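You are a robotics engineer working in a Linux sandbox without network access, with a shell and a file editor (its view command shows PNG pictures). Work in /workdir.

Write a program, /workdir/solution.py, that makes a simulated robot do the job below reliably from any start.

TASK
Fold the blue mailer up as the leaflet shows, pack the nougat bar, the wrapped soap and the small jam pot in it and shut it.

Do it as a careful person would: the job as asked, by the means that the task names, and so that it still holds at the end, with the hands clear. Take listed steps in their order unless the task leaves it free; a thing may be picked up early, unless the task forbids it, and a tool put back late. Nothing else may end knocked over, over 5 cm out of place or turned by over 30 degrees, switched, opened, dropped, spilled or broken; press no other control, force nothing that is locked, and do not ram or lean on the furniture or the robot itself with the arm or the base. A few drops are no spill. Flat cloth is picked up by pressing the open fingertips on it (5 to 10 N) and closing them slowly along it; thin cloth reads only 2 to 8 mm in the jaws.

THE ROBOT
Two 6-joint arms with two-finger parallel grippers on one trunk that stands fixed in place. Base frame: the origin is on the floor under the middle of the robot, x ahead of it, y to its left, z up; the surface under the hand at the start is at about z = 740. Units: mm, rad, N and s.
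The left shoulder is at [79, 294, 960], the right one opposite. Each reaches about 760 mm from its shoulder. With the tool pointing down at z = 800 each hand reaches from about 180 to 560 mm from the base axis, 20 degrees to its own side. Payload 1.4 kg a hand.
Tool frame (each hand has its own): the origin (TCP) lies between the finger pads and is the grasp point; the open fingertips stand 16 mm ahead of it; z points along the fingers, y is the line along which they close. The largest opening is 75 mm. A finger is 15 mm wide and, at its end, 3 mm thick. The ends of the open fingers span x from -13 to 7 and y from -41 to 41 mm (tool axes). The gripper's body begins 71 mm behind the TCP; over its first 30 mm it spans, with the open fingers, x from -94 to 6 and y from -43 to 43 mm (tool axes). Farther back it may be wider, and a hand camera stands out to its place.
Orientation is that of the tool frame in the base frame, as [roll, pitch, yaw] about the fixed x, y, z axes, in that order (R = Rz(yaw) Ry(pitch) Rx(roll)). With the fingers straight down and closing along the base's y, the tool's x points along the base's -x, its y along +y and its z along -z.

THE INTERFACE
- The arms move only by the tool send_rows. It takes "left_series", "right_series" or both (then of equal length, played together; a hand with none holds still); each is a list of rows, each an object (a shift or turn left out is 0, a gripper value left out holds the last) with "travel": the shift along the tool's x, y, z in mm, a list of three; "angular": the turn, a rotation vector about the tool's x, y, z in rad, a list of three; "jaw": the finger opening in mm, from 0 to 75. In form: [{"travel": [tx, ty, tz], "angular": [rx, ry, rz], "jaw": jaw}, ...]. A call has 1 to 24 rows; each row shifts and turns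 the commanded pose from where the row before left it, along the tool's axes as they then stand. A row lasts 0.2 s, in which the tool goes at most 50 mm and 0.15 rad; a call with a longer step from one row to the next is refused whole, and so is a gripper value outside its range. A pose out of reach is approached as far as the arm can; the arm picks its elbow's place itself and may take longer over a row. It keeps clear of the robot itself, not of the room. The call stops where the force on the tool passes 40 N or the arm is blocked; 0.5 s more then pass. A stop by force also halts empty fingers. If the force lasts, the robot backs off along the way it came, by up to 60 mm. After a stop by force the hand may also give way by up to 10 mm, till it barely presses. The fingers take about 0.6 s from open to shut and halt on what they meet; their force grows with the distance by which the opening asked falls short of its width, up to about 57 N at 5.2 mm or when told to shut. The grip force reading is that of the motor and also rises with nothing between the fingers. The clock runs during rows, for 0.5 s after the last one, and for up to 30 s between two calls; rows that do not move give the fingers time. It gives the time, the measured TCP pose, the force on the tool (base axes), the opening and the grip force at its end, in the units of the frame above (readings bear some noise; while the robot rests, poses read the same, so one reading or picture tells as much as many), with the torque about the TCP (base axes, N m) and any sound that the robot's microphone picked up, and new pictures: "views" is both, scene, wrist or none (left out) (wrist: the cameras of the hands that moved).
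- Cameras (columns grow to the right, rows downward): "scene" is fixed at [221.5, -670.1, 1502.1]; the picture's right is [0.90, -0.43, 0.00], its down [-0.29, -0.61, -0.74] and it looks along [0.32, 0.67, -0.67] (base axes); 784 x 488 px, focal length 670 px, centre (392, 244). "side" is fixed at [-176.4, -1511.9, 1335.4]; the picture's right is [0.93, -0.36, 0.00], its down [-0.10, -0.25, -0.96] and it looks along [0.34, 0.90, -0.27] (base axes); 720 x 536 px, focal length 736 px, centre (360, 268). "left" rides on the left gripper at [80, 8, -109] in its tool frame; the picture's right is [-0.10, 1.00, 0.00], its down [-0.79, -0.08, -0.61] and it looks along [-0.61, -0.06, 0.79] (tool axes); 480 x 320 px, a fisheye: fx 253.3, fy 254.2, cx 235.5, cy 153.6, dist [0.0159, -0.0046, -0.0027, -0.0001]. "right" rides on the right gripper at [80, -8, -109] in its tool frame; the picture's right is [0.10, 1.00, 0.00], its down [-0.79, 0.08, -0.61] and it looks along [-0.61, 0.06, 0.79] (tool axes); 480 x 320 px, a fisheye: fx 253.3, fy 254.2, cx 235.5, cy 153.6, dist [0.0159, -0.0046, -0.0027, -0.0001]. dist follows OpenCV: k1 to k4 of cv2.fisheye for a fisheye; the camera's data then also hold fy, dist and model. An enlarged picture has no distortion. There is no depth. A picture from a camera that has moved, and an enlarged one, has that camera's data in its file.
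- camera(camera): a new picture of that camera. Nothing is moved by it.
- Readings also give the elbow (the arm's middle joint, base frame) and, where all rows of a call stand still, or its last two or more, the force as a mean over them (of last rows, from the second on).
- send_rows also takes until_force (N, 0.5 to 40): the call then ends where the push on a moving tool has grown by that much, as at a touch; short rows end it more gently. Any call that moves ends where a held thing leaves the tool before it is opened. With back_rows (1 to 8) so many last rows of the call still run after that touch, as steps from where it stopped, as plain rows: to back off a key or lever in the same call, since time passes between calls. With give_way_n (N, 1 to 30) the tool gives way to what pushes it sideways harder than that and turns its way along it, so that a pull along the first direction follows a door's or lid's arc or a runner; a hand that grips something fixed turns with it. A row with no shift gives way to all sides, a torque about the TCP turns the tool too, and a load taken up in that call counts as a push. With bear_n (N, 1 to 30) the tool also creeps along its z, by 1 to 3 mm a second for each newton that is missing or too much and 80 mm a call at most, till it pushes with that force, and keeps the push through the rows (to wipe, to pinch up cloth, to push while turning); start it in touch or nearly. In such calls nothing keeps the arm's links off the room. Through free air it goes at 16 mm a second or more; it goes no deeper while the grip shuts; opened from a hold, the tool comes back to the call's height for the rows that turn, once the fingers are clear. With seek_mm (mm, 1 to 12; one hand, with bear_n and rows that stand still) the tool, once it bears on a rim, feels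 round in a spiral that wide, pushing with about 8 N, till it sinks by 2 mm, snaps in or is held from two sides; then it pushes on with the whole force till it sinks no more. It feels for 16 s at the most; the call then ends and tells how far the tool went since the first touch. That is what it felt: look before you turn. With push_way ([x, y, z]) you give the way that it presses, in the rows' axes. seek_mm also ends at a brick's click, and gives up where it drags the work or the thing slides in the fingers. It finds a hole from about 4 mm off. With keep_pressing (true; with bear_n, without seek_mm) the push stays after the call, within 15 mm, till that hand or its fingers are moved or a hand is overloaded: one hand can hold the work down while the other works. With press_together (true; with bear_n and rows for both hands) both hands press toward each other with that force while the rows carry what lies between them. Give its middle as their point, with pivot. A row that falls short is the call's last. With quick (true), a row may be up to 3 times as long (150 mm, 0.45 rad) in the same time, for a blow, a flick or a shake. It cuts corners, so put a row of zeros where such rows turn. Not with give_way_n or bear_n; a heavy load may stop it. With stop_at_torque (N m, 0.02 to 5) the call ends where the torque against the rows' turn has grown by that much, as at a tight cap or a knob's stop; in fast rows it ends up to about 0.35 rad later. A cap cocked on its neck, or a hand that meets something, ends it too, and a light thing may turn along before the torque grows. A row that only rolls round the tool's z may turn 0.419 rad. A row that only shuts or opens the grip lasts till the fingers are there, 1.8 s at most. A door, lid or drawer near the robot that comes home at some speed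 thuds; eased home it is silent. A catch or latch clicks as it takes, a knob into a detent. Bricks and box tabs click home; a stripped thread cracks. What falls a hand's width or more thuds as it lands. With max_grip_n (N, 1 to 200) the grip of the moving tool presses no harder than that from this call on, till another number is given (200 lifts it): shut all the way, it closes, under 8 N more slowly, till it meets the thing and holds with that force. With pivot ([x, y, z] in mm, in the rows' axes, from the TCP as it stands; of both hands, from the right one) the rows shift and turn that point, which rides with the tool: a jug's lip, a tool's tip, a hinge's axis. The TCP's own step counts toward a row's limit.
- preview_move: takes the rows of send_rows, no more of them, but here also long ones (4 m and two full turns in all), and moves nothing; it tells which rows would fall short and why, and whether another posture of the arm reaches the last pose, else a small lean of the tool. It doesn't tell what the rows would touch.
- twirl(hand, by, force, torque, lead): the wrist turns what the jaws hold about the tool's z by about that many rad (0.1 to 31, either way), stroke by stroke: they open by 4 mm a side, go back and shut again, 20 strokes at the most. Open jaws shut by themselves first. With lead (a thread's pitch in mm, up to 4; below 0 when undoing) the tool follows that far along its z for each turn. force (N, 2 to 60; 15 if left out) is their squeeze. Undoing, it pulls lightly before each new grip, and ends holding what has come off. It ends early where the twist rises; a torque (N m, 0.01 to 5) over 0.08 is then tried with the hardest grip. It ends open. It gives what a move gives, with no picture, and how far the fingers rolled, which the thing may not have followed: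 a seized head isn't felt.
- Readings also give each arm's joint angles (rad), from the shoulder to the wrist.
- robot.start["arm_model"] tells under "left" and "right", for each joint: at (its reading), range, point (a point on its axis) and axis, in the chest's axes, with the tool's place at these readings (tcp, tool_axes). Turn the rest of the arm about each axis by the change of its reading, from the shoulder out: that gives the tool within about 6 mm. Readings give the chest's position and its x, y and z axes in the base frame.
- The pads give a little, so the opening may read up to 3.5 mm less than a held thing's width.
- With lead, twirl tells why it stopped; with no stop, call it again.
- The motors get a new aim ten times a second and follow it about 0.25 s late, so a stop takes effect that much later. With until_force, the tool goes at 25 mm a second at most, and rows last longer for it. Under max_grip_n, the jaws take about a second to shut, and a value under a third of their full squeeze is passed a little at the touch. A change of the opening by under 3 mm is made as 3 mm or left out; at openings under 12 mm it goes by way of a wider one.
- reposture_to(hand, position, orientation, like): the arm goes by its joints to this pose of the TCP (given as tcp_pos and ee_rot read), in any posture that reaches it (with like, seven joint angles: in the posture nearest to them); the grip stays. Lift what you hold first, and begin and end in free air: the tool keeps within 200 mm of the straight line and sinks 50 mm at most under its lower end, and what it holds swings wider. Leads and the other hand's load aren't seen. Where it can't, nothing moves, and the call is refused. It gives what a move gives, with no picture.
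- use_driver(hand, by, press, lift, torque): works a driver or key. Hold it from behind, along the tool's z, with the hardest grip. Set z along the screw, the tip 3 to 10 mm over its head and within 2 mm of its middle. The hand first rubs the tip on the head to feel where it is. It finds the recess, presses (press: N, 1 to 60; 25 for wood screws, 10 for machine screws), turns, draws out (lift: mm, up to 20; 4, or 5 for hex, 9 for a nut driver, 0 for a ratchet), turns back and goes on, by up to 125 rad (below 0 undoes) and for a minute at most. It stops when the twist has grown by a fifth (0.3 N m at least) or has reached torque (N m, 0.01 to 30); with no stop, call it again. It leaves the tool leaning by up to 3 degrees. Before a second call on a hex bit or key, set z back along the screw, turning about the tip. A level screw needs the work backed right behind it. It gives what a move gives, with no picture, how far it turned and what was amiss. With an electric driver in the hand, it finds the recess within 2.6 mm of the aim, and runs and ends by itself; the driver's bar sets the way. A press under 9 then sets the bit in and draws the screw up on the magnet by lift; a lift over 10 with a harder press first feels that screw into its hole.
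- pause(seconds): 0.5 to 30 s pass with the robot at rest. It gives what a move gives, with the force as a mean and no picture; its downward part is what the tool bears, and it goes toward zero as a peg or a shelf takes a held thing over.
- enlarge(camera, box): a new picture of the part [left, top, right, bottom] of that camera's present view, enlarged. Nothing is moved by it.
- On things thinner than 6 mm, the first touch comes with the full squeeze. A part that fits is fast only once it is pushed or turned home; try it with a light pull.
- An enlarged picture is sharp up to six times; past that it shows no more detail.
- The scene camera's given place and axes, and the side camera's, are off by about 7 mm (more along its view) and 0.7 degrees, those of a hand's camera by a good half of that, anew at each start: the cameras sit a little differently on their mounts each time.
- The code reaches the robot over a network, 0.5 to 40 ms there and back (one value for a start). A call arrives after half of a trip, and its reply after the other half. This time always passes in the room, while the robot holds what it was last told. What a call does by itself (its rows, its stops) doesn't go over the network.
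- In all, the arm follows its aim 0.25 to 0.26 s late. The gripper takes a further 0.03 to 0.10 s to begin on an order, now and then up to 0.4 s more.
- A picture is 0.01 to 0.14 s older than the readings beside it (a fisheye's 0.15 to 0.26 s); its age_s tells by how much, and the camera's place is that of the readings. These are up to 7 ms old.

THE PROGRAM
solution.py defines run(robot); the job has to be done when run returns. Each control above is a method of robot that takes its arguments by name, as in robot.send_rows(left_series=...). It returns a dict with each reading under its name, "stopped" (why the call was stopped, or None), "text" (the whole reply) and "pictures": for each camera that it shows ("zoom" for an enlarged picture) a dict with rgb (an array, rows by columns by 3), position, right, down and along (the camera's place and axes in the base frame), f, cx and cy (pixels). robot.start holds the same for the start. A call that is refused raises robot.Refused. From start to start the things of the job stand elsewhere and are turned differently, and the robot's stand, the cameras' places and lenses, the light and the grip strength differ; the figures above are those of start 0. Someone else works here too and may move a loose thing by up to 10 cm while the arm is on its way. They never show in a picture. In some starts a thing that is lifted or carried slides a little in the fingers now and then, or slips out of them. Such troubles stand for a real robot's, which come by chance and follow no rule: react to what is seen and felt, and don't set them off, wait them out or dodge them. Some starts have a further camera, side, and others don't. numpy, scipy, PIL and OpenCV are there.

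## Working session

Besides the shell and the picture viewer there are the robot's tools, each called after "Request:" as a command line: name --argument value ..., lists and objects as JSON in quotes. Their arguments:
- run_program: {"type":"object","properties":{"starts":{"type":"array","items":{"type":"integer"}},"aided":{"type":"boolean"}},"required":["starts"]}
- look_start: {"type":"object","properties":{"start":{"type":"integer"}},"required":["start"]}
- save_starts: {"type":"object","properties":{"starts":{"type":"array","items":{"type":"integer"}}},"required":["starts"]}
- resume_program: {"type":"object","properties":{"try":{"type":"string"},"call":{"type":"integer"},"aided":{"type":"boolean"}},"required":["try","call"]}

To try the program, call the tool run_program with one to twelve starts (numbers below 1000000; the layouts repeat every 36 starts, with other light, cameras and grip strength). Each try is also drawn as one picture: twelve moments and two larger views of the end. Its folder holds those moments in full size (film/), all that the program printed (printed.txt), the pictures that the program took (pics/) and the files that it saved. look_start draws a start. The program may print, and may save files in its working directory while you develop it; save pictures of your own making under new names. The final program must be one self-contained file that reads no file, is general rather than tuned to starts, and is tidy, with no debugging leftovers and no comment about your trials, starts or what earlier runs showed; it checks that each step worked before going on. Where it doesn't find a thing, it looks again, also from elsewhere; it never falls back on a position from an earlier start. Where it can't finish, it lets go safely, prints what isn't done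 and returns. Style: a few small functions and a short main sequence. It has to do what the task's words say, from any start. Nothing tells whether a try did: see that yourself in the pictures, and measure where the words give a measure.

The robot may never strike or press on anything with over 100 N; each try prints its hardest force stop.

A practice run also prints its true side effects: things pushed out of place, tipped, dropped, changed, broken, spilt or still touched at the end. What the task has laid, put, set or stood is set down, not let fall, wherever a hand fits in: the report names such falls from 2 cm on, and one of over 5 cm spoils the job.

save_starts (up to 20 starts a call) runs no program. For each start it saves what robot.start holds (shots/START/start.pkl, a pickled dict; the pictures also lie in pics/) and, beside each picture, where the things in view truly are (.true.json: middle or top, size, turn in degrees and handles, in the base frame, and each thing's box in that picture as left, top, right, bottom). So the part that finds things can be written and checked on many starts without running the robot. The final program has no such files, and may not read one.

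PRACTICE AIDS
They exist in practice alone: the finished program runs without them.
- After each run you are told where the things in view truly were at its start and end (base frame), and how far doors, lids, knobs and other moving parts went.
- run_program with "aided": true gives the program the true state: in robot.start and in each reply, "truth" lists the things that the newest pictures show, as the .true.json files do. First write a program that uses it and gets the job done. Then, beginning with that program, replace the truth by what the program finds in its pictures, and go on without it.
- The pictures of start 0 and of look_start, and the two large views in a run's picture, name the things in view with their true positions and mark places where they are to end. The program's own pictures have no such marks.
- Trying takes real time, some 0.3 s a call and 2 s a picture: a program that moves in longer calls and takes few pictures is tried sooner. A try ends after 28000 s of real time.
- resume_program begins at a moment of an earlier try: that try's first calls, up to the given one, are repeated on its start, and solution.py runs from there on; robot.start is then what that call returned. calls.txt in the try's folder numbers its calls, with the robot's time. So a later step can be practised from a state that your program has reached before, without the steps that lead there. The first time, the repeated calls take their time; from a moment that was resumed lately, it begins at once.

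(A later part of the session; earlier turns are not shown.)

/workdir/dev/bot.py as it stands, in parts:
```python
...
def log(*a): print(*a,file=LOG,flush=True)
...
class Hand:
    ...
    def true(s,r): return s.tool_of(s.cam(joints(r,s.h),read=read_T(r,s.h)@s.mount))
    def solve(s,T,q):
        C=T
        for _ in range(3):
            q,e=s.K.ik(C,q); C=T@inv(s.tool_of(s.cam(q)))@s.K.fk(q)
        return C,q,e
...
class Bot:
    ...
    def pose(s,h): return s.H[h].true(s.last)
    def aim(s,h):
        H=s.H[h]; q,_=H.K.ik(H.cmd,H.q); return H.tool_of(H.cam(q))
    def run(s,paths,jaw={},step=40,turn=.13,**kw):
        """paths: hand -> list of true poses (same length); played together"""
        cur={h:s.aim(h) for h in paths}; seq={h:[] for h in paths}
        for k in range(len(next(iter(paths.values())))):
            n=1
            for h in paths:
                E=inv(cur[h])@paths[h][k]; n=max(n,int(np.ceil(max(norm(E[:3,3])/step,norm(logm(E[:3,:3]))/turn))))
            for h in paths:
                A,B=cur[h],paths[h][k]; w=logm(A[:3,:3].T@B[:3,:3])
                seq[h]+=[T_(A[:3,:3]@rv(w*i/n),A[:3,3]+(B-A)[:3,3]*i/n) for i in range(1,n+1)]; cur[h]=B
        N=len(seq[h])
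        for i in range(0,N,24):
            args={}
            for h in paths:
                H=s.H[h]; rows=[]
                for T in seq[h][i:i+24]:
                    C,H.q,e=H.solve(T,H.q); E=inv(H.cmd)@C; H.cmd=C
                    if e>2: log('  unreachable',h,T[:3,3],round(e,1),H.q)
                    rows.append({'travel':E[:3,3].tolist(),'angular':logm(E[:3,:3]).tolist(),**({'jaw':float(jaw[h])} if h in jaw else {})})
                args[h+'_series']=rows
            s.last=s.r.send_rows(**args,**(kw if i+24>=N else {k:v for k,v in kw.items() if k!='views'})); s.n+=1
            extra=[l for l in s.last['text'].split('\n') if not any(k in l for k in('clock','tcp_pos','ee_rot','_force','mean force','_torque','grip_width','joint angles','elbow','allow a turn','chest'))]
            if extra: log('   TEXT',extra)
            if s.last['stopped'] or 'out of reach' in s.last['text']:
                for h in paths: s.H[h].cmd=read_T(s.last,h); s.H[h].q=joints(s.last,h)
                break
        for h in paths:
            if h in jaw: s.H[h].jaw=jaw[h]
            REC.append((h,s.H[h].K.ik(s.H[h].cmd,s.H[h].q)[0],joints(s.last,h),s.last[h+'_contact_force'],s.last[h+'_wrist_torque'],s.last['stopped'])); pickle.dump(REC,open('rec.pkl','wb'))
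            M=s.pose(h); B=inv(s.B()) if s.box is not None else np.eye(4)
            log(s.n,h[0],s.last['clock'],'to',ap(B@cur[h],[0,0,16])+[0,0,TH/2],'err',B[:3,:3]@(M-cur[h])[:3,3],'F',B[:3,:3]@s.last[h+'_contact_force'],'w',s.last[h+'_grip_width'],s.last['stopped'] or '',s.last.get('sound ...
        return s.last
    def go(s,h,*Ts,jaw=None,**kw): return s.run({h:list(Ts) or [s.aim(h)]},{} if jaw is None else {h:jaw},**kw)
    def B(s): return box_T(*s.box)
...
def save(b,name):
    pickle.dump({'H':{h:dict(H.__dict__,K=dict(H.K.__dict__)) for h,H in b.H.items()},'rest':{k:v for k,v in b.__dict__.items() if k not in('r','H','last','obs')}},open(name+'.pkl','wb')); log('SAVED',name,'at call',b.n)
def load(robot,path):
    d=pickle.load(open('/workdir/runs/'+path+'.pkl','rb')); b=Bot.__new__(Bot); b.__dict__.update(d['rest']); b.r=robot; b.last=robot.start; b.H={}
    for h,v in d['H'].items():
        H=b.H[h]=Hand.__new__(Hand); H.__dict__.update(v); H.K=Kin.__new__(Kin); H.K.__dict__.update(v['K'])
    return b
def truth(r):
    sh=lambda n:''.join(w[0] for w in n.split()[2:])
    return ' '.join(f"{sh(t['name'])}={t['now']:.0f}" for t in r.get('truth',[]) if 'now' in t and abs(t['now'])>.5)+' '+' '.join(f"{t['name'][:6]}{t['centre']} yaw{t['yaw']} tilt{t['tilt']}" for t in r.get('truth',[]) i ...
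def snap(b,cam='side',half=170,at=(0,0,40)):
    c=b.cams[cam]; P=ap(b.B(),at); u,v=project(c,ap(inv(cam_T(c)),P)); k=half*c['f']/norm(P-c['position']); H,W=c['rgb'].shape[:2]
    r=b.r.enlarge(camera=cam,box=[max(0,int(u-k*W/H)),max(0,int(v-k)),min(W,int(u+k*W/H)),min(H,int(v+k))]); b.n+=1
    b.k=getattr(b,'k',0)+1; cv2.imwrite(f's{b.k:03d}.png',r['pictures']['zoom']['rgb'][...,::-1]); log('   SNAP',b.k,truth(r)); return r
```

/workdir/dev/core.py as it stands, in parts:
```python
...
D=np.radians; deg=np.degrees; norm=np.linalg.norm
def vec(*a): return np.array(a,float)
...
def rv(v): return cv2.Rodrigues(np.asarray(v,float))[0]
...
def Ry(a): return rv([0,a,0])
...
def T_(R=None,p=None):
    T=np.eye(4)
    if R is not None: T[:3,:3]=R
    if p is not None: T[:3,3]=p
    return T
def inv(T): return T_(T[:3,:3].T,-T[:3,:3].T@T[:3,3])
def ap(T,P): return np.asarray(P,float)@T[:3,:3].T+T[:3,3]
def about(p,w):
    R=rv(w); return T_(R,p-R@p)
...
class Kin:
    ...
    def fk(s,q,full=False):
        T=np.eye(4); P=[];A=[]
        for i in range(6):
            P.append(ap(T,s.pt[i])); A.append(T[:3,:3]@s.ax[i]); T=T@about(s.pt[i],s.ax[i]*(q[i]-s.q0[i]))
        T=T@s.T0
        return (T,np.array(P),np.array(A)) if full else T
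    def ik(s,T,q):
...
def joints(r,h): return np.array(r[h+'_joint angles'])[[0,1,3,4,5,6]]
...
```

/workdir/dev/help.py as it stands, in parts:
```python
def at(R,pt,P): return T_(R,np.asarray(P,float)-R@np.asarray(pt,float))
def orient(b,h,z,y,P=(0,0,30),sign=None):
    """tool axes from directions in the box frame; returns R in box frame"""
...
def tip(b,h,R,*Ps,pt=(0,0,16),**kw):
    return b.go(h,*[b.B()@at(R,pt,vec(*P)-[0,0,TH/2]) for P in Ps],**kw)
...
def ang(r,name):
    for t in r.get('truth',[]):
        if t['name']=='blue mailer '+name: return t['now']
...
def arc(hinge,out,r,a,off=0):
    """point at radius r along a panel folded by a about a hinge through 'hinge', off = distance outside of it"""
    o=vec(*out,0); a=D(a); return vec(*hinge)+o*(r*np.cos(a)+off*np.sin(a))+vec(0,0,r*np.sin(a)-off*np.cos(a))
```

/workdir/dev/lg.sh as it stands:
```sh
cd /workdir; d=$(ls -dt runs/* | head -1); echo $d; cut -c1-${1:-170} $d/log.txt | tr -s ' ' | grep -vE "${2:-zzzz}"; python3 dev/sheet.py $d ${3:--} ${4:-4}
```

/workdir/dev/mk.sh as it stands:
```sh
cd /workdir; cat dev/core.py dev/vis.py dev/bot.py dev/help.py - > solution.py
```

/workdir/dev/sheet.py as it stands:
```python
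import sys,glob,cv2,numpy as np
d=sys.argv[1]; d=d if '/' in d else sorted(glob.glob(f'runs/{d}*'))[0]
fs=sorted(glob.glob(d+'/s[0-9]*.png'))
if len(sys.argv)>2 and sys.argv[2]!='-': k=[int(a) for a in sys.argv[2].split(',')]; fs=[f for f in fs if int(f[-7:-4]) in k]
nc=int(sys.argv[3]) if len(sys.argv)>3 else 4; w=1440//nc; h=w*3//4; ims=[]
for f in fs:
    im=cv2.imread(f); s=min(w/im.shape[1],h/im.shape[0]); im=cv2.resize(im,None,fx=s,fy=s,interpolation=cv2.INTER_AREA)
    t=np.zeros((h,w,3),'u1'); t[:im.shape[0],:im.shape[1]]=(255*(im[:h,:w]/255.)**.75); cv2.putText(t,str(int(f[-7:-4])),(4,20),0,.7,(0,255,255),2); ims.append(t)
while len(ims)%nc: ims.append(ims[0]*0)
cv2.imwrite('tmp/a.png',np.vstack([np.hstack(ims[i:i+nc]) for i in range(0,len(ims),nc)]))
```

```bash
cd /workdir
cat > tmp/k.py <<'E'
exec(open('dev/core.py').read())
st=pickle.load(open('shots/1/start.pkl','rb')); K=Kin(st,'right')
R=pickle.load(open('runs/018_start1/rec.pkl','rb')); X=[];Y=[]
for h,qc,q,F,M,stop in R:
    T,P,A=K.fk(q,True); J=np.vstack([np.cross(A,T[:3,3]-P).T/1000,A.T]); X.append(q-qc); Y.append(J.T@np.r_[F,M])
X=np.array(X);Y=np.array(Y)
np.set_printoptions(precision=3)
for i in range(6):
    k,c=np.polyfit(X[:,i],Y[:,i],1); print(i,round(k,1),round(c,2),'res',round(np.std(Y[:,i]-k*X[:,i]-c),3),'range',Y[:,i].min().round(2),Y[:,i].max().round(2))
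for x,y in list(zip(X,Y))[:9]: print(deg(x),y)
E
python3 tmp/k.py; cat runs/014_start6/log.txt | cut -c1-150 | head -12
```

```text
0 190.2 0.24 res 0.624 range -0.7 2.34
1 267.4 -0.15 res 1.586 range -7.48 0.69
2 233.5 -2.0 res 1.12 range -4.42 1.75
3 13.9 0.02 res 0.641 range -1.27 2.12
4 12.6 -0.04 res 0.138 range -0.91 0.64
5 7.8 0.03 res 0.118 range -0.21 0.35
[-0.096 -0.016  0.069  0.084 -0.259  0.213] [-0.296  0.689  1.75   1.024  0.061  0.136]
[ 0.189 -1.27  -0.338  2.43   0.427  0.327] [ 0.34  -6.627 -3.266  0.948  0.293  0.112]
[ 0.246 -1.27  -0.166  2.432  0.542  0.613] [ 1.253 -7.017 -4.111  0.345  0.163  0.09 ]
[ 0.233 -1.355 -0.233  2.456  0.507  0.523] [ 2.337 -7.177 -3.744  0.612 -0.149  0.149]
[ 0.22  -1.236 -0.259  2.768  0.331  0.423] [ 1.972 -6.978 -3.496  0.708 -0.206  0.18 ]
[ 0.23  -1.2   -0.495  3.256  0.286  0.38 ] [ 1.569 -7.327 -3.506  1.082 -0.137  0.056]
[ 0.263 -1.324 -0.36   3.04   0.206  0.328] [ 1.084 -7.478 -3.906  0.974 -0.03   0.108]
[ 0.038 -1.01  -0.127  2.442 -0.128  0.66 ] [ 0.113 -5.282 -2.471  1.203 -0.051  0.13 ]
[ 0.134 -0.644 -0.053  1.954  0.155  0.566] [ 0.281 -2.718 -0.806  1.07  -0.196  0.115]
   orient left x [ 0.   0.8 -0.6] q [ 0.7  1.2  0.8  0.7  1.  -0.8] e 0.0
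35 l 56.2 to [-12.  35.  60.] err [ 0.2 -0.5  0.3] F [ 5.  -2.7 -1. ] w 55.1  
36 l 57.9 to [-12.  35.  -5.] err [-0.4 -1.2  9.6] F [-1.7  4.2 12.9] w 55.1  
   refit [ 450.9 -148.2  740. ] -7.5
   orient right x [ 0. -1.  0.] q [ 0.6  0.6  2.1 -0.   2.  -0.9] e 0.0
38 r 61.0 to [-150.  -30.   60.] err [-0.9  0.3 -0.4] F [0.8 1.4 1.8] w 0.0  
39 r 64.1 to [-114.  -30.   -6.] err [-1.3 -0.7 -0.6] F [-2.9 -0.2 -1.5] w 0.0  
   SNAP 1  blue m[443.0, -150.0, 741.0] yaw-97.0 tilt0
41 r 65.7 to [-107.7  -30.    10.2] err [-5.4 -3.4 -4.3] F [-0.4 -0.3 -4.7] w 0.0  
   SNAP 2 fw=8 blue m[445.0, -151.0, 741.0] yaw-96.0 tilt0
43 r 66.9 to [-105.4  -30.    19. ] err [-0.4  1.  -0.9] F [-0.3 -0.5 -3.5] w 0.0  
   SNAP 3  blue m[446.0, -152.0, 741.0] yaw-96.0 tilt0
```

```bash
cd /workdir; python3 - <<'E'
s=open('dev/bot.py').read()
s=s.replace("def run(s,paths,jaw={},step=40,turn=.13,**kw):","def run(s,paths,jaw={},step=40,turn=.13,push={},**kw):")
s=s.replace("""                for T in seq[h][i:i+24]:
                    C,H.q,e=H.solve(T,H.q); E=inv(H.cmd)@C; H.cmd=C
""","""                for j,T in enumerate(seq[h][i:i+24]):
                    C,H.q,e=H.solve(T,H.q); f=F0[h]+(H.push-F0[h])*min(1,(i+j+1)/min(N,3)); C=H.loaded(C,H.q,f); E=inv(H.cmd)@C; H.cmd=C; H.goal=T
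""")
s=s.replace("        N=len(seq[h])\n","""        N=len(seq[h]); F0={h:getattr(s.H[h],'push',np.zeros(3)) for h in paths}
        for h in paths: s.H[h].push=np.array(push.get(h,np.zeros(3)),float)
""")
s=s.replace("""        H=s.H[h]; q,_=H.K.ik(H.cmd,H.q); return""","""        H=s.H[h]
        if getattr(H,'goal',None) is not None: return H.goal
        q,_=H.K.ik(H.cmd,H.q); return""")
s=s.replace("s.H[h].q=joints(s.last,h)\n                break","s.H[h].q=joints(s.last,h); s.H[h].goal=None; s.H[h].push=np.zeros(3)\n                break")
s=s.replace("def go(s,h,*Ts,jaw=None,**kw): return s.run({h:list(Ts) or [s.aim(h)]},{} if jaw is None else {h:jaw},**kw)","def go(s,h,*Ts,jaw=None,push=(0,0,0),**kw): return s.run({h:list(Ts) or [s.aim(h)]},{} if jaw is None else {h:jaw},push={h:s.B()[:3,:3]@push if s.box is not None else push},**kw)")
s=s.replace("""    def solve(s,T,q):""","""    def loaded(s,C,q,f):
        if not f.any(): return C
        T,P,A=s.K.fk(q,True); tau=np.cross(A,ap(T,[0,0,16])-P)@f/1000
        return s.K.fk(q+tau*GIVE)@inv(T)@C
    def solve(s,T,q):""")
s=s.replace("REC=[]","GIVE=1/np.array([200,280,240,20,14,10.])+D(np.array([0,.06,0,.46,.3,0]))\nREC=[]",1)
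open('dev/bot.py','w').write(s)
E
cat >> dev/help.py <<'E'
def tbox(r):
    t=[t for t in r.get('truth',[]) if t['name']=='blue mailer']
    return vec(*t[0]['centre'][:2],D(t[0]['yaw']+90)) if t else None
def tsync(b,cam='scene'):
    r=b.r.camera(camera=cam); b.n+=1; t=tbox(r)
    if t is not None:
        if not hasattr(b,'toff'): b.toff=b.box-t
        b.box=t+b.toff
    log('   T',truth(r)); return r
E
sh dev/mk.sh <<'E'
def run(robot):
    b=load(robot,'011_start6/cal'); tsync(b)
    h='right'; v=-25
    R0=orient(b,h,(0,0,-1),(1,0,0),(-80,v,0)); sg=np.sign(R0[0,1])
    R=lambda a:Ry(D(a))@R0
    pt=(-1.5,sg*36,16); u=-47; P=(0,0,-25)
    tip(b,h,R(-2),(u,v,40),(u,v,6),pt=pt,jaw=72)
    tip(b,h,R(-2),(u,v,2.5),pt=pt,step=2,push=P)
    b.go(h,jaw=0,max_grip_n=10,push=P); w=b.last[h+'_grip_width']; pt=(-1.5,sg*w/2,16); u-=(72-w)/2
    for a in (8,14,20):
        tip(b,h,R(a),(u,v,2.5),pt=pt,push=P,turn=.04); tsync(b)
    b.go(h,jaw=75,push=P,max_grip_n=200); tip(b,h,R(10),(u,v,40),pt=pt); tsync(b)
    pt=(-1.5,-sg*15,16); lam=52
    tip(b,h,R(-lam),(-135,v,40),pt=pt,jaw=30)
    Rl=orient(b,'left',(0,-.6,-.8),(1,0,0),(10,20,0))
    tip(b,'left',Rl,(15,20,60),(15,20,6),jaw=50); tip(b,'left',Rl,(15,20,2.5),push=(0,0,-20),step=2); tsync(b)
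    tip(b,h,R(-lam),(-126,v,8),(-124,v,1.5),pt=pt,step=5)
    tip(b,h,R(-lam),(-111,v,1.5),pt=pt,step=4,push=(5,0,-1)); snap(b,'scene',half=90,at=(-80,0,30))
    for r,a in((52,10),(50,20),(44,30),(30,38),(18,38)):
        tip(b,h,R(-lam),arc((-56.5,v,1.25),(-1,0),r,a,1.3),pt=pt,step=4,push=(6,0,4)); tsync(b)
    snap(b,'scene',half=90,at=(-80,0,30))
    hp=(-1.5,0,16+16); hg=(-56.5,v,1.25)
    tip(b,h,R(-lam),hg,pt=hp,jaw=0); b.go(h); tsync(b)
    tip(b,'left',Rl,(15,20,10),(15,120,130)); save(b,'pinch')
    for a in (60,90,110,130):
        tip(b,h,R(a-90),hg,pt=hp,jaw=0,push=(0,0,-5),turn=.06); log(b.last[h+'_wrist_torque']); snap(b,'scene',half=110,at=(-40,0,30))
        tip(b,h,R(-40),hg,pt=hp,jaw=30,turn=.06); b.go(h,jaw=40); tsync(b); b.go(h,jaw=0)
E
```

```text
(no output)
```

Request:
resume_program --try "011_start6" --call 34 --aided true

```text
start 6: the program ran to its end; ended at 116 s after 59 calls; force stops 0; side effects: none; picture: runs/019_start6/film.png
truly, at the start (base frame, mm): blue mailer middle [442.0, -148.0, 741.0], turned -97.0 degrees; nougat bar middle [647.0, 109.0, 748.0], turned 25.0 degrees; blue mailer inside top [446.0, -148.0, 743.0], turned -97.0 degrees; wrapped soap middle [545.0, 145.0, 750.0], turned 156.0 degrees; small jam pot middle [462.0, 127.0, 755.0], turned -52.0 degrees; blue mailer front wall middle [356.0, -137.0, 741.0], turned to -0.0 degrees (shut 90.0, open 0.0); blue mailer right front ear middle [343.0, -251.0, 741.0], turned to -0.0 degrees (shut 90.0, open 0.0); blue mailer left front ear middle [372.0, -23.0, 741.0], turned to -0.0 degrees (shut 90.0, open 0.0); blue mailer right outer wall middle [426.0, -271.0, 741.0], turned to -0.0 degrees (shut 90.0, open 0.0); blue mailer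 left outer wall middle [458.0, -25.0, 741.0], turned to -0.0 degrees (shut 90.0, open 0.0); blue mailer right wall top middle [422.0, -304.0, 741.0], turned to 0.0 degrees (shut 90.0, open 0.0); blue mailer left wall top middle [462.0, 9.0, 741.0], turned to -0.0 degrees (shut 90.0, open 0.0); blue mailer right inner wall middle [418.0, -337.0, 741.0], turned to 0.0 degrees (shut 90.0, open 0.0); blue mailer back wall middle [529.0, -159.0, 741.0], turned to -0.0 degrees (shut 90.0, open 0.0); blue mailer left inner wall middle [466.0, 42.0, 741.0], turned to 0.0 degrees (shut 90.0, open 0.0); blue mailer right back ear middle [513.0, -272.0, 741.0], turned to 0.0 degrees (shut 90.0, open 0.0)
truly, at the end (base frame, mm): blue mailer middle [436.0, -149.0, 742.0], turned -97.0 degrees; nougat bar middle [647.0, 109.0, 748.0], turned 25.0 degrees; blue mailer inside top [440.0, -149.0, 743.0], turned -97.0 degrees; wrapped soap middle [545.0, 145.0, 750.0], turned 156.0 degrees; small jam pot middle [462.0, 127.0, 755.0], turned -52.0 degrees; blue mailer front wall middle [350.0, -138.0, 744.0], turned to 5.2 degrees (shut 90.0, open 0.0); blue mailer right front ear middle [337.0, -253.0, 744.0], turned to 0.2 degrees (shut 90.0, open 0.0); blue mailer right outer wall middle [421.0, -272.0, 742.0], turned to 0.2 degrees (shut 90.0, open 0.0); blue mailer left outer wall middle [450.0, -26.0, 742.0], turned to 0.1 degrees (shut 90.0, open 0.0); blue mailer left front ear middle [364.0, -25.0, 744.0], turned to 0.1 degrees (shut 90.0, open 0.0); blue mailer left wall top middle [454.0, 8.0, 742.0], turned to -0.0 degrees (shut 90.0, open 0.0); blue mailer right wall top middle [417.0, -306.0, 742.0], turned to 0.0 degrees (shut 90.0, open 0.0); blue mailer left back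 ear middle [534.0, -45.0, 742.0], turned to 0.1 degrees (shut 90.0, open 0.0); blue mailer left inner wall middle [458.0, 41.0, 742.0], turned to -0.0 degrees (shut 90.0, open 0.0); blue mailer back wall middle [522.0, -159.0, 742.0], turned to -0.5 degrees (shut 90.0, open 0.0); blue mailer right back ear middle [507.0, -273.0, 742.0], turned to 0.0 degrees (shut 90.0, open 0.0)
truly, parts that move: blue mailer front wall turns from 90 (shut) to 0 (open) degrees: -0 at the start, -0 to 24.7 on the way, 5.2 at the end; blue mailer right front ear turns from 90 (shut) to 0 (open) degrees: -0 at the start, -0 to 0.2 on the way, 0.2 at the end; blue mailer left front ear turns from 90 (shut) to 0 (open) degrees: -0 at the start, -0 to 0.1 on the way, 0.1 at the end; blue mailer right outer wall turns from 90 (shut) to 0 (open) degrees: -0 at the start, -0 to 0.2 on the way, 0.2 at the end; blue mailer left outer wall turns from 90 (shut) to 0 (open) degrees: -0 at the start, -0 to 0.2 on the way, 0.1 at the end; blue mailer right wall top turns from 90 (shut) to 0 (open) degrees: 0 at the start, 0 to 0 on the way, 0 at the end; blue mailer left wall top turns from 90 (shut) to 0 (open) degrees: -0 at the start, -0 to -0 on the way, -0 at the end; blue mailer right inner wall turns from 90 (shut) to 0 (open) degrees: 0 at the start, 0 to 0 on the way, -0 at the end
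```

```bash
cd /workdir; sh dev/lg.sh 130 'zzz' - 3 | sed 's/blue m//;s/\.0,/,/g' 
```

```text
runs/019_start6
 T [442, -148, 741.0] yaw-97.0 tilt0
 orient right x [ 0. -1. 0.] q [ 0.5 0.6 1.9 0.6 1.6 -0.9] e 0.0
36 r 56.0 to [-83. -26.5 4.7] err [-0.8 -0.9 0.2] F [0. 0.8 1.8] w 72.1 
37 r 57.1 to [-83. -26.5 1.2] err [-4. -1.1 -4.6] F [-4.3 1.7 29.6] w 71.7 
38 r 62.6 to [-83. -26.5 1.2] err [-2.2 -1.6 -4.1] F [-5. 1.4 28.3] w 67.7 
39 r 64.7 to [-82.7 -26.5 7.2] err [-1.9 -1.5 -3.8] F [-1.6 2.8 30.1] w 67.3 
 T fw=11 [442, -148, 741.0] yaw-97.0 tilt0
41 r 65.9 to [-82. -26.5 10.7] err [-1. -1.2 -4.1] F [-2.4 1.2 29.6] w 67.0 
 T fw=18 [442, -148, 741.0] yaw-97.0 tilt0
43 r 67.1 to [-81. -26.5 14.1] err [ 0.5 -0.8 -3.4] F [-2.5 1.6 29.1] w 66.3 
 T fw=25 [442, -148, 741.0] yaw-97.0 tilt0
45 r 68.1 to [-81. -26.5 14.1] err [-2.1 -0.8 -1.9] F [-2.1 2.2 29. ] w 73.8 
46 r 69.0 to [-82.5 -26.5 45.9] err [-0.5 -1. -0.2] F [ 4.4 2.7 -0.7] w 75.1 
 T fw=6 [442, -148, 742.0] yaw-97.0 tilt0
48 r 71.6 to [-125.8 -26.5 51.8] err [-0.1 0.3 -0.5] F [-0.3 -2.2 3.1] w 30.3 
 orient left x [ 0. 0.8 -0.6] q [ 0.7 1.2 0.8 0.7 1. -0.9] e 0.0
49 l 75.4 to [15. 20. 6.] err [-1.4 1.7 1.1] F [-6.4 4.7 1.6] w 50.0 
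50 l 76.4 to [15. 20. 2.5] err [ -6.9 7.1 -10.7] F [ 1.6 1.7 28.9] w 50.0 
 T fw=6 [442, -148, 741.0] yaw-97.0 tilt0
 TEXT ["right hand out of reach, approached as far as the arm can: row 8 (row 8: the arm would meet the robot's body; short by 4
52 r 78.6 to [-114.8 -26.5 13.3] err [-3.2 -0.6 7.2] F [-1.5 -0.4 2.3] w 30.3 
53 r 80.1 to [-101.8 -26.5 13.3] err [-0.8 -0.1 0.1] F [-13.5 -0.8 10.4] w 30.6 
 SNAP 1 [447, -148, 741.0] yaw-96.0 tilt0
55 r 81.3 to [-98.7 -26.5 20.8] err [ 6.8 -0.9 9.3] F [-0.4 -0. -3. ] w 30.3 
 T fw=6 [449, -148, 741.0] yaw-95.0 tilt0
57 r 82.7 to [-94.7 -26.5 28.9] err [11.2 3.9 15.4] F [ 0.5 1.5 -3.2] w 30.3 
 T fw=6 [449, -148, 741.0] yaw-95.0 tilt0
59 r 83.9 to [-86. -26.5 33.9] err [11.3 2.8 14.7] F [-0.7 -0.6 -2.3] w 30.3 
 T fw=6 [449, -148, 741.0] yaw-95.0 tilt0
61 r 85.3 to [-71.7 -26.5 30.5] err [12.3 3.1 16.6] F [-1.6 -1.5 2.1] w 30.3 
 T fw=6 [449, -148, 741.0] yaw-95.0 tilt0
63 r 86.7 to [-62.2 -26.5 23.1] err [14.1 2.1 16.9] F [-2. 0.1 4.4] w 30.3 
 T fw=6 [449, -148, 741.0] yaw-95.0 tilt0
 SNAP 2 fw=6 [449, -148, 741.0] yaw-95.0 tilt0
66 r 87.7 to [-69.1 -26.5 11.1] err [ 2.4 -1.3 0.3] F [ 1. -0.8 -4.4] w 0.0 
67 r 88.4 to [-69.1 -26.5 11.1] err [ 2.2 -1.4 0.2] F [-0.4 -0. -2.1] w 0.0 
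 T fw=6 [449, -148, 741.0] yaw-95.0 tilt0
69 l 90.0 to [ 15. 120. 130.] err [-0.7 1.2 -1.2] F [-1.2 0.6 -2.2] w 50.0 
SAVED pinch at call 69
70 r 92.0 to [-64.5 -26.5 15.1] err [-7.1 0.4 -8.5] F [-0.2 1.3 -2.1] w 0.0 
[0.01, -0.06, -0.04]
 SNAP 3 fw=6 [449, -147, 742.0] yaw-95.0 tilt0
72 r 93.2 to [-66.8 -26.5 13.5] err [0.6 0.7 0.3] F [-1. -0.2 4.2] w 29.9 
73 r 94.1 to [-66.8 -26.5 13.5] err [ 3.1 -0.1 2.3] F [-0.3 1. 2.5] w 39.8 
 T fw=2 bw=-1 [444, -147, 743.0] yaw-96.0 tilt1
75 r 95.1 to [-61.2 -28.1 13.5] err [2.1 0.9 1.3] F [-0.3 0.8 0.8] w 0.0 
 TEXT ['right hand out of reach, approached as far as the arm can: row 10 (row 10: the arm would meet the other arm; short by 2.
76 r 97.7 to [-56.5 -26.5 17.2] err [-8.1 1.1 -6. ] F [-2.5 -0.4 1.2] w 0.0 
[0, -0.01, -0.01]
 SNAP 4 fw=5 [444, -147, 742.0] yaw-96.0 tilt0
78 r 100.1 to [-66.8 -26.5 13.5] err [ 1.6 -0. 0.2] F [0.2 0.2 2.9] w 29.9 
79 r 101.0 to [-66.8 -26.5 13.5] err [ 3.2 -0.1 1.8] F [-0.2 -0.1 4.5] w 39.8 
 T fw=2 bw=-1 [443, -148, 743.0] yaw-96.0 tilt2
81 r 102.2 to [-65.9 -25.4 13.5] err [ 1.1 -0.5 -0.2] F [-1.1 -1.6 2. ] w 0.0 
 TEXT ['right hand out of reach, approached as far as the arm can: row 10 (row 10: the arm would meet the other arm; short by 2.
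82 r 104.8 to [-51. -26.5 16.3] err [-20.5 1. -8.3] F [-1.3 -0.9 2.8] w 0.0 
[-0.03, 0.04, -0.03]
 SNAP 5 fw=5 [443, -148, 742.0] yaw-96.0 tilt0
84 r 107.5 to [-66.8 -26.5 13.5] err [0.7 1.2 1. ] F [0.2 0.6 3. ] w 29.9 
85 r 108.2 to [-66.8 -26.5 13.5] err [2.5 0.6 2.4] F [0.6 0.6 2.9] w 39.8 
 T fw=2 bw=-1 [440, -148, 743.0] yaw-97.0 tilt2
87 r 109.2 to [-63.3 -27.3 13.5] err [2. 0.3 2.3] F [0.3 0.6 1.1] w 0.0 
 unreachable right [ 407.3 -167.1 765.8] 21.8 [ 0.4 1.3 0.9 1.5 1.3 -1.2]
 unreachable right [ 408.9 -167.3 765.8] 79.5 [ 0.4 1.4 0.6 1.5 1.3 -1.2]
 unreachable right [ 410.5 -167.4 765.8] 106.3 [ 0.3 1.6 0.2 1.5 1.3 -1.2]
 TEXT ['right hand out of reach, approached as far as the arm can: row 10 (row 10: the arm would meet the other arm; short by 2.
88 r 111.9 to [-46.2 -26.5 13.5] err [-26.9 2. -2.7] F [-2. -1.1 0.8] w 0.0 
[-0.02, -0.03, 0.01]
 SNAP 6 fw=5 [440, -148, 742.0] yaw-97.0 tilt0
90 r 114.3 to [-66.8 -26.5 13.5] err [0.5 0.8 1.1] F [ 0.8 0.4 -0.2] w 29.9 
91 r 115.3 to [-66.8 -26.5 13.5] err [2.4 0.2 2.5] F [0.2 0.1 2.9] w 39.8 
 T fw=2 bw=-1 [436, -149, 743.0] yaw-97.0 tilt1
93 r 116.2 to [-62.9 -25. 13.5] err [ 0.8 -1. 1.6] F [-0.6 -0.6 0.6] w 0.0 
```

View /workdir/tmp/a.png

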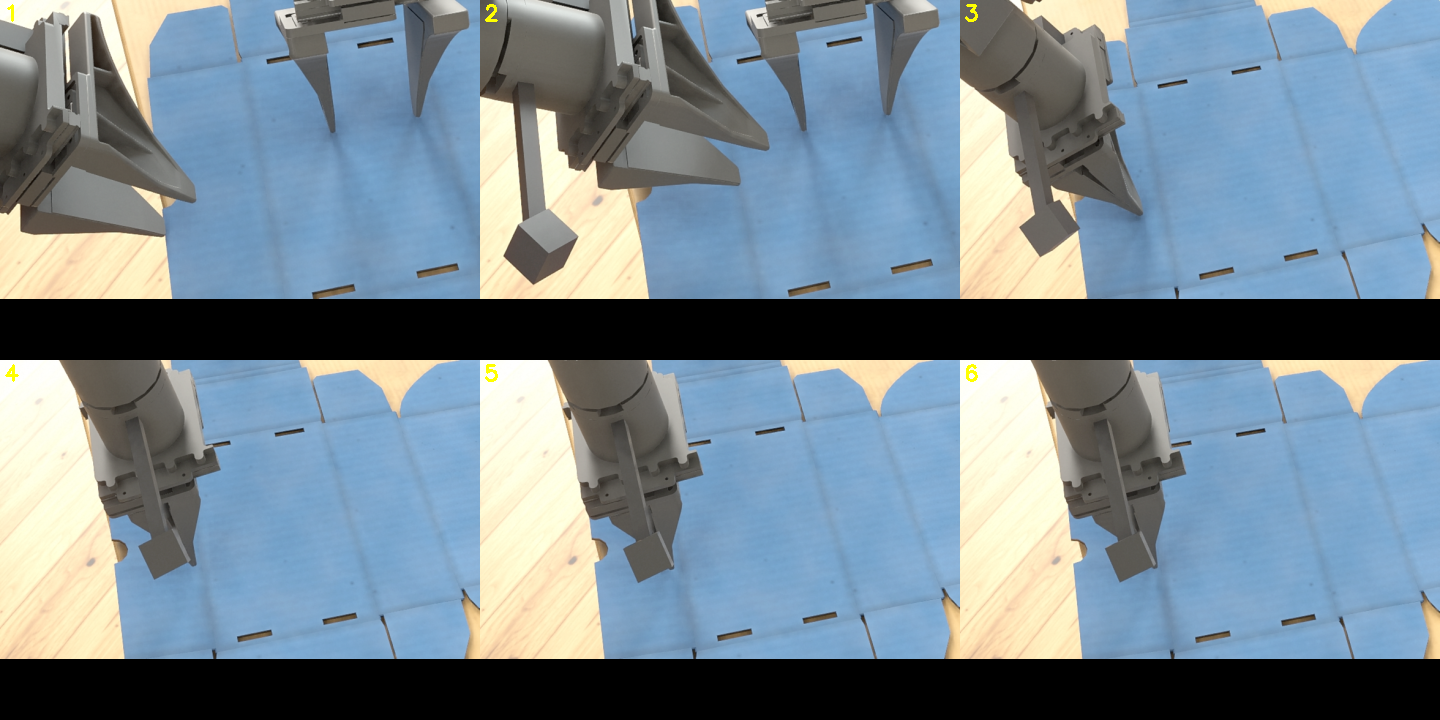

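```bash
cd /workdir
cat >> dev/help.py <<'E'
def toggle(b,h,R0,sg,u,v,amax,axis=(0,1,0),P=(0,0,-25),keep=False):
    R=lambda a:rv(vec(*axis)*D(a))@R0
    pt=(-1.5,sg*36,16); inw=np.cross(axis,(0,0,1)); p=vec(u,v,0)
    tip(b,h,R(-2),p+[0,0,30],p+[0,0,6],pt=pt,jaw=72)
    tip(b,h,R(-2),p+[0,0,2.5],pt=pt,step=2,push=P)
    b.go(h,jaw=0,max_grip_n=10,push=P); w=b.last[h+'_grip_width']; pt=(-1.5,sg*w/2,16); p=p-inw*(72-w)/2
    b.go(h,*[b.B()@at(R(a),pt,p+[0,0,1.25]) for a in np.linspace(0,amax,8)[1:]],push=P); tsync(b)
    if keep: return
    b.go(h,jaw=75,push=P,max_grip_n=200); tip(b,h,R(10),p+[0,0,40],pt=pt); tsync(b)
E
sh dev/mk.sh <<'E'
def run(robot):
    b=load(robot,'011_start6/cal'); tsync(b)
    h='right'; v=-25
    R0=orient(b,h,(0,0,-1),(1,0,0),(-80,v,0)); sg=np.sign(R0[0,1])
    R=lambda a:Ry(D(a))@R0
    toggle(b,h,R0,sg,-47,v,24); toggle(b,h,R0,sg,-47,v,24)
    pt=(-1.5,-sg*15,16); lam=45
    tip(b,h,R(-lam),(-128,v,40),pt=pt,jaw=30)
    Rl=orient(b,'left',(0,-.6,-.8),(1,0,0),(10,20,0))
    tip(b,'left',Rl,(15,20,60),(15,20,6),jaw=50); tip(b,'left',Rl,(15,20,2.5),push=(0,0,-20),step=2); tsync(b)
    tip(b,h,R(-lam),(-124,v,8),(-121,v,2.5),pt=pt,step=5); log('#')
    tip(b,h,R(-lam),(-107,v,2.5),pt=pt,step=4,push=(2,0,0)); snap(b,'scene',half=70,at=(-80,0,30))
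    for r,a in((49,12),(45,24),(36,36),(18,45)):
        tip(b,h,R(-lam),arc((-56.5,v,1.25),(-1,0),r,a,1.3),pt=pt,step=4,push=(5,0,2)); r=tsync(b)
    snap(b,'scene',half=70,at=(-80,0,30))
    if (ang(r,'front wall') or 0)<30: return
    hp=(-1.5,0,16+16); hg=(-56.5,v,1.25)
    tip(b,h,R(-lam),hg,pt=hp,jaw=0); b.go(h); tsync(b)
    tip(b,'left',Rl,(15,20,10),(15,120,130),(-100,400,200)); save(b,'pinch')
    for a in (65,90,115):
        tip(b,h,R(a-90),hg,pt=hp,jaw=0,push=(0,0,-5),turn=.06); log('#',b.last[h+'_wrist_torque']); tsync(b)
        tip(b,h,R(-45),hg,pt=hp,jaw=30,turn=.06); b.go(h,jaw=50); snap(b,'scene',half=110,at=(-40,0,30)); b.go(h,jaw=0)
E
```

```text
(no output)
```

Request:
resume_program --try "011_start6" --call 34 --aided true

```text
start 6: the program ran to its end; ended at 127 s after 55 calls; force stops 0; side effects: gift mailer front is still touched; picture: runs/020_start6/film.png
truly, at the start (base frame, mm): blue mailer middle [442.0, -148.0, 741.0], turned -97.0 degrees; nougat bar middle [647.0, 109.0, 748.0], turned 25.0 degrees; blue mailer inside top [446.0, -148.0, 743.0], turned -97.0 degrees; wrapped soap middle [545.0, 145.0, 750.0], turned 156.0 degrees; small jam pot middle [462.0, 127.0, 755.0], turned -52.0 degrees; blue mailer front wall middle [356.0, -137.0, 741.0], turned to -0.0 degrees (shut 90.0, open 0.0); blue mailer right front ear middle [343.0, -251.0, 741.0], turned to -0.0 degrees (shut 90.0, open 0.0); blue mailer left front ear middle [372.0, -23.0, 741.0], turned to -0.0 degrees (shut 90.0, open 0.0); blue mailer right outer wall middle [426.0, -271.0, 741.0], turned to -0.0 degrees (shut 90.0, open 0.0); blue mailer left outer wall middle [458.0, -25.0, 741.0], turned to -0.0 degrees (shut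 90.0, open 0.0); blue mailer right wall top middle [422.0, -304.0, 741.0], turned to 0.0 degrees (shut 90.0, open 0.0); blue mailer left wall top middle [462.0, 9.0, 741.0], turned to -0.0 degrees (shut 90.0, open 0.0); blue mailer right inner wall middle [418.0, -337.0, 741.0], turned to 0.0 degrees (shut 90.0, open 0.0); blue mailer back wall middle [529.0, -159.0, 741.0], turned to -0.0 degrees (shut 90.0, open 0.0); blue mailer left inner wall middle [466.0, 42.0, 741.0], turned to 0.0 degrees (shut 90.0, open 0.0); blue mailer right back ear middle [513.0, -272.0, 741.0], turned to 0.0 degrees (shut 90.0, open 0.0)
truly, at the end (base frame, mm): blue mailer middle [494.0, -155.0, 743.0], turned -97.0 degrees; nougat bar middle [647.0, 109.0, 748.0], turned 25.0 degrees; blue mailer inside top [498.0, -156.0, 745.0], turned -97.0 degrees; wrapped soap middle [545.0, 145.0, 750.0], turned 156.0 degrees; small jam pot middle [462.0, 127.0, 755.0], turned -52.0 degrees; blue mailer front wall middle [416.0, -145.0, 765.0], turned to 43.9 degrees (shut 90.0, open 0.0); blue mailer right front ear middle [402.0, -259.0, 763.0], turned to -0.0 degrees (shut 90.0, open 0.0); blue mailer right outer wall middle [478.0, -278.0, 742.0], turned to 0.2 degrees (shut 90.0, open 0.0); blue mailer left front ear middle [432.0, -31.0, 765.0], turned to -0.0 degrees (shut 90.0, open 0.0); blue mailer right wall top middle [473.0, -312.0, 742.0], turned to -0.0 degrees (shut 90.0, open 0.0); blue mailer left outer wall middle [510.0, -32.0, 745.0], turned to -0.0 degrees (shut 90.0, open 0.0); blue mailer back wall middle [580.0, -167.0, 743.0], turned to -0.0 degrees (shut 90.0, open 0.0); blue mailer right inner wall middle [469.0, -345.0, 742.0], turned to -0.0 degrees (shut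 90.0, open 0.0); blue mailer right back ear middle [564.0, -280.0, 742.0], turned to 0.3 degrees (shut 90.0, open 0.0); blue mailer left wall top middle [514.0, 1.0, 745.0], turned to -0.0 degrees (shut 90.0, open 0.0); blue mailer left back ear middle [594.0, -53.0, 744.0], turned to 0.1 degrees (shut 90.0, open 0.0)
truly, parts that move: blue mailer front wall turns from 90 (shut) to 0 (open) degrees: -0 at the start, -0 to 110.2 on the way, 43.9 at the end; blue mailer right front ear turns from 90 (shut) to 0 (open) degrees: -0 at the start, -0 to -0 on the way, -0 at the end; blue mailer left front ear turns from 90 (shut) to 0 (open) degrees: -0 at the start, -0 to -0 on the way, -0 at the end; blue mailer right outer wall turns from 90 (shut) to 0 (open) degrees: -0 at the start, -0 to 0.4 on the way, 0.2 at the end; blue mailer left outer wall turns from 90 (shut) to 0 (open) degrees: -0 at the start, -0 to 0.2 on the way, -0 at the end; blue mailer right wall top turns from 90 (shut) to 0 (open) degrees: 0 at the start, 0 to 0 on the way, -0 at the end; blue mailer left wall top turns from 90 (shut) to 0 (open) degrees: -0 at the start, -0 to -0 on the way, -0 at the end; blue mailer right inner wall turns from 90 (shut) to 0 (open) degrees: 0 at the start, 0 to 0 on the way, -0 at the end
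```

```bash
cd /workdir; sh dev/lg.sh 130 'w 7[0-9]|w 6[0-9]|orient' - 3 | sed 's/blue m//;s/\.0,/,/g;s/to \[[^]]*\]//' 
```

```text
runs/020_start6
 T [442, -148, 741.0] yaw-97.0 tilt0
 T fw=29 [442, -148, 741.0] yaw-97.0 tilt0
 T fw=9 [442, -148, 742.0] yaw-97.0 tilt0
 T fw=35 [444, -148, 741.0] yaw-97.0 tilt0
 T fw=13 [444, -148, 742.0] yaw-97.0 tilt0
52 r 81.5  err [-0.2 2.5 -1.3] F [0. 0.7 2.2] w 30.3 
53 l 85.3  err [-1.7 2.5 1.5] F [ 0.2 -0.8 2.3] w 50.0 
54 l 86.3  err [ -7. 8.9 -10.5] F [-5.3 4.3 27.7] w 50.0 
 T fw=13 [444, -148, 741.0] yaw-97.0 tilt0
56 r 88.7  err [-0.8 0.1 -0. ] F [-0.7 -1.4 3.3] w 30.3 
#
57 r 90.0  err [0.5 1.1 1.5] F [-0.5 0.8 -2.8] w 30.6 
 SNAP 1 fw=14 [444, -148, 741.0] yaw-97.0 tilt0
59 r 91.3  err [5. 1.5 5. ] F [-2.2 0.3 -3.7] w 30.6 
 T fw=27 [444, -148, 741.0] yaw-97.0 tilt0
61 r 92.5  err [3.8 1. 2.8] F [-3.8 0.6 -4.8] w 30.6 
 T fw=34 [444, -148, 741.0] yaw-97.0 tilt0
63 r 93.8  err [1.9 0.7 1.2] F [-4.8 0.3 -1.8] w 30.9 
 T fw=41 [444, -148, 741.0] yaw-97.0 tilt0
65 r 95.4  err [-1.4 -0.7 -0.3] F [-7.3 -0.5 0.7] w 30.9 
 T fw=42 [445, -148, 741.0] yaw-97.0 tilt0
 SNAP 2 fw=42 [445, -148, 741.0] yaw-97.0 tilt0
68 r 96.3  err [-1.9 -2.9 0.7] F [-4.3 1. 7.5] w 2.0 
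69 r 97.0  err [-1.8 -2.9 0.8] F [-6.1 -3.7 7. ] w 2.0 
 T fw=44 [447, -149, 741.0] yaw-96.0 tilt0
71 l 100.2  err [-1.8 3. -2.1] F [ 0.4 -0.5 -1.4] w 50.0 
SAVED pinch at call 71
72 r 102.0  err [ 2.3 -2.9 1.7] F [-3.2 2.2 6.9] w 2.0 
# [-0.36, -0.35, -0.12]
 T fw=62 [453, -151, 741.0] yaw-96.0 tilt0
74 r 103.9  err [-0.7 0.3 -0. ] F [ 1.9 2.1 -3.4] w 30.3 
75 r 104.8  err [ 3.7 -0.4 4.9] F [-0.7 0.1 4.9] w 50.0 
 SNAP 3 fw=28 [465, -153, 742.0] yaw-96.0 tilt0
77 r 105.8  err [4.7 1.5 5.9] F [0.7 0.6 1.7] w 2.0 
78 r 109.3  err [14.9 -1. 8.9] F [-0.9 -0.1 24.8] w 2.0 
# [0.64, -0.59, 0.08]
 T fw=84 [476, -154, 741.0] yaw-97.0 tilt0
80 r 112.7  err [-0.1 0.8 0.7] F [1.2 0.2 2.3] w 30.3 
81 r 113.7  err [3.4 0.9 5. ] F [-0.7 0.6 4.3] w 50.0 
 SNAP 4 fw=38 [487, -156, 742.0] yaw-97.0 tilt0
83 r 114.8  err [ 2.1 -0.4 3.3] F [ 1.5 -0.3 1.5] w 2.0 
84 r 119.7  err [11.4 -2.4 6. ] F [ 3.4 2.5 19.5] w 2.0 
# [-0.11, -0.34, -0.04]
 T fw=110 [491, -156, 741.0] yaw-98.0 tilt0
86 r 124.6  err [ 0.3 1.9 -0.9] F [ 0.8 -0.8 3.8] w 30.3 
87 r 125.5  err [4.8 1.9 4.9] F [ 1.2 -0.4 4.4] w 49.6 
 SNAP 5 fw=54 [492, -155, 741.0] yaw-98.0 tilt0
89 r 126.7  err [1.4 1.5 0.2] F [-0.3 0.5 -0.4] w 2.0 
```

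```bash
cd /workdir
cat >> dev/help.py <<'E'
def turn_wall(b,h,a0,a1,hg=(-56.5,0,1.25),ax=(0,1,0),push=(0,0,-4),**kw):
    T=inv(b.B())@b.pose(h); hg=vec(*hg)-[0,0,TH/2]
    return b.go(h,*[b.B()@about(hg,vec(*ax)*D(a))@T for a in np.linspace(0,a1-a0,int(abs(a1-a0)/6)+2)[1:]],push=push,**kw)
E
sh dev/mk.sh <<'E'
def run(robot):
    b=load(robot,'020_start6/pinch'); h='right'; v=-25
    R0=orient(b,h,(0,0,-1),(1,0,0),(-80,v,0)); sg=np.sign(R0[0,1]); R=lambda a:Ry(D(a))@R0
    fw=lambda:ang(tsync(b),'front wall')
    def release():
        T=b.pose(h); b.go(h,T,jaw=3); turn_wall(b,h,fw(),48,push=(0,0,0)); b.go(h,jaw=40); b.go(h,b.aim(h)@T_(None,[0,0,-25]),jaw=60); log('# REST',fw())
    def grab():
        a=fw(); tip(b,h,R(max(a,45)-90),(-56.5,v,1.25),pt=(-1.5,0,38),jaw=25); b.go(h,jaw=0); b.go(h)
    turn_wall(b,h,fw(),92); log('# BENT',fw(),b.last[h+'_wrist_torque']); release(); grab()
    turn_wall(b,h,fw(),92); log('# BENT',fw(),b.last[h+'_wrist_torque']); robot.pause(seconds=30); r=robot.pause(seconds=30); b.n+=2; log('# BENT',fw(),r[h+'_wrist_torque']); release()
    robot.pause(seconds=30); b.n+=1; log('# LATER',fw()); grab()
    for i in range(3): turn_wall(b,h,fw(),92); log('# BENT',fw()); turn_wall(b,h,92,55)
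    release(); save(b,'free')
E
```

```text
(no output)
```

Request:
resume_program --try "020_start6" --call 71 --aided true

```text
start 6: the program ran to its end; ended at 229 s after 49 calls; force stops 0; side effects: none; picture: runs/021_start6/film.png
truly, at the start (base frame, mm): blue mailer middle [442.0, -148.0, 741.0], turned -97.0 degrees; nougat bar middle [647.0, 109.0, 748.0], turned 25.0 degrees; blue mailer inside top [446.0, -148.0, 743.0], turned -97.0 degrees; wrapped soap middle [545.0, 145.0, 750.0], turned 156.0 degrees; small jam pot middle [462.0, 127.0, 755.0], turned -52.0 degrees; blue mailer front wall middle [356.0, -137.0, 741.0], turned to -0.0 degrees (shut 90.0, open 0.0); blue mailer right front ear middle [343.0, -251.0, 741.0], turned to -0.0 degrees (shut 90.0, open 0.0); blue mailer left front ear middle [372.0, -23.0, 741.0], turned to -0.0 degrees (shut 90.0, open 0.0); blue mailer right outer wall middle [426.0, -271.0, 741.0], turned to -0.0 degrees (shut 90.0, open 0.0); blue mailer left outer wall middle [458.0, -25.0, 741.0], turned to -0.0 degrees (shut 90.0, open 0.0); blue mailer right wall top middle [422.0, -304.0, 741.0], turned to 0.0 degrees (shut 90.0, open 0.0); blue mailer left wall top middle [462.0, 9.0, 741.0], turned to -0.0 degrees (shut 90.0, open 0.0); blue mailer right inner wall middle [418.0, -337.0, 741.0], turned to 0.0 degrees (shut 90.0, open 0.0); blue mailer back wall middle [529.0, -159.0, 741.0], turned to -0.0 degrees (shut 90.0, open 0.0); blue mailer left inner wall middle [466.0, 42.0, 741.0], turned to 0.0 degrees (shut 90.0, open 0.0); blue mailer right back ear middle [513.0, -272.0, 741.0], turned to 0.0 degrees (shut 90.0, open 0.0)
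truly, at the end (base frame, mm): blue mailer middle [469.0, -152.0, 742.0], turned -98.0 degrees; nougat bar middle [647.0, 109.0, 748.0], turned 25.0 degrees; blue mailer inside top [473.0, -153.0, 743.0], turned -98.0 degrees; wrapped soap middle [545.0, 145.0, 750.0], turned 156.0 degrees; small jam pot middle [462.0, 127.0, 755.0], turned -52.0 degrees; blue mailer front wall middle [394.0, -142.0, 764.0], turned to 48.9 degrees (shut 90.0, open 0.0); blue mailer right front ear middle [379.0, -256.0, 763.0], turned to -0.0 degrees (shut 90.0, open 0.0); blue mailer left front ear middle [410.0, -28.0, 763.0], turned to 0.0 degrees (shut 90.0, open 0.0); blue mailer right outer wall middle [453.0, -275.0, 742.0], turned to 0.2 degrees (shut 90.0, open 0.0); blue mailer right wall top middle [448.0, -308.0, 742.0], turned to -0.0 degrees (shut 90.0, open 0.0); blue mailer left outer wall middle [486.0, -29.0, 742.0], turned to 0.0 degrees (shut 90.0, open 0.0); blue mailer back wall middle [556.0, -164.0, 742.0], turned to -0.0 degrees (shut 90.0, open 0.0); blue mailer right inner wall middle [444.0, -341.0, 742.0], turned to -0.0 degrees (shut 90.0, open 0.0); blue mailer right back ear middle [539.0, -277.0, 742.0], turned to 0.3 degrees (shut 90.0, open 0.0); blue mailer left wall top middle [490.0, 4.0, 742.0], turned to -0.0 degrees (shut 90.0, open 0.0); blue mailer left back ear middle [569.0, -50.0, 742.0], turned to 0.0 degrees (shut 90.0, open 0.0)
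truly, parts that move: blue mailer front wall turns from 90 (shut) to 0 (open) degrees: -0 at the start, -0 to 91.8 on the way, 48.9 at the end; blue mailer right front ear turns from 90 (shut) to 0 (open) degrees: -0 at the start, -0 to -0 on the way, -0 at the end; blue mailer left front ear turns from 90 (shut) to 0 (open) degrees: -0 at the start, -0 to -0 on the way, 0 at the end; blue mailer right outer wall turns from 90 (shut) to 0 (open) degrees: -0 at the start, -0 to 0.3 on the way, 0.2 at the end; blue mailer left outer wall turns from 90 (shut) to 0 (open) degrees: -0 at the start, -0 to 0.1 on the way, 0 at the end; blue mailer right wall top turns from 90 (shut) to 0 (open) degrees: 0 at the start, 0 to 0 on the way, -0 at the end; blue mailer left wall top turns from 90 (shut) to 0 (open) degrees: -0 at the start, -0 to -0 on the way, -0 at the end; blue mailer right inner wall turns from 90 (shut) to 0 (open) degrees: 0 at the start, 0 to 0 on the way, -0 at the end
```

```bash
cd /workdir; grep -E '#|SAVED|TEXT|unreach' $(ls -dt runs/* | head -1)/log.txt | cut -c1-150
```

```text
# BENT 91.8 [-0.01, -0.25, -0.05]
   TEXT ['stopped in row 7 (right hand): the held thing left the tool; the commanded pose is now the measured one']
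# REST 46.0
# BENT 91.4 [-0.16, -0.16, 0.01]
# BENT 91.4 [-0.01, -0.17, 0.07]
   TEXT ['stopped in row 5 (right hand): the held thing left the tool; the commanded pose is now the measured one']
# REST 52.7
# LATER 52.7
# BENT 91.0
# BENT 91.3
# BENT 91.0
# REST 48.9
SAVED free at call 120
```

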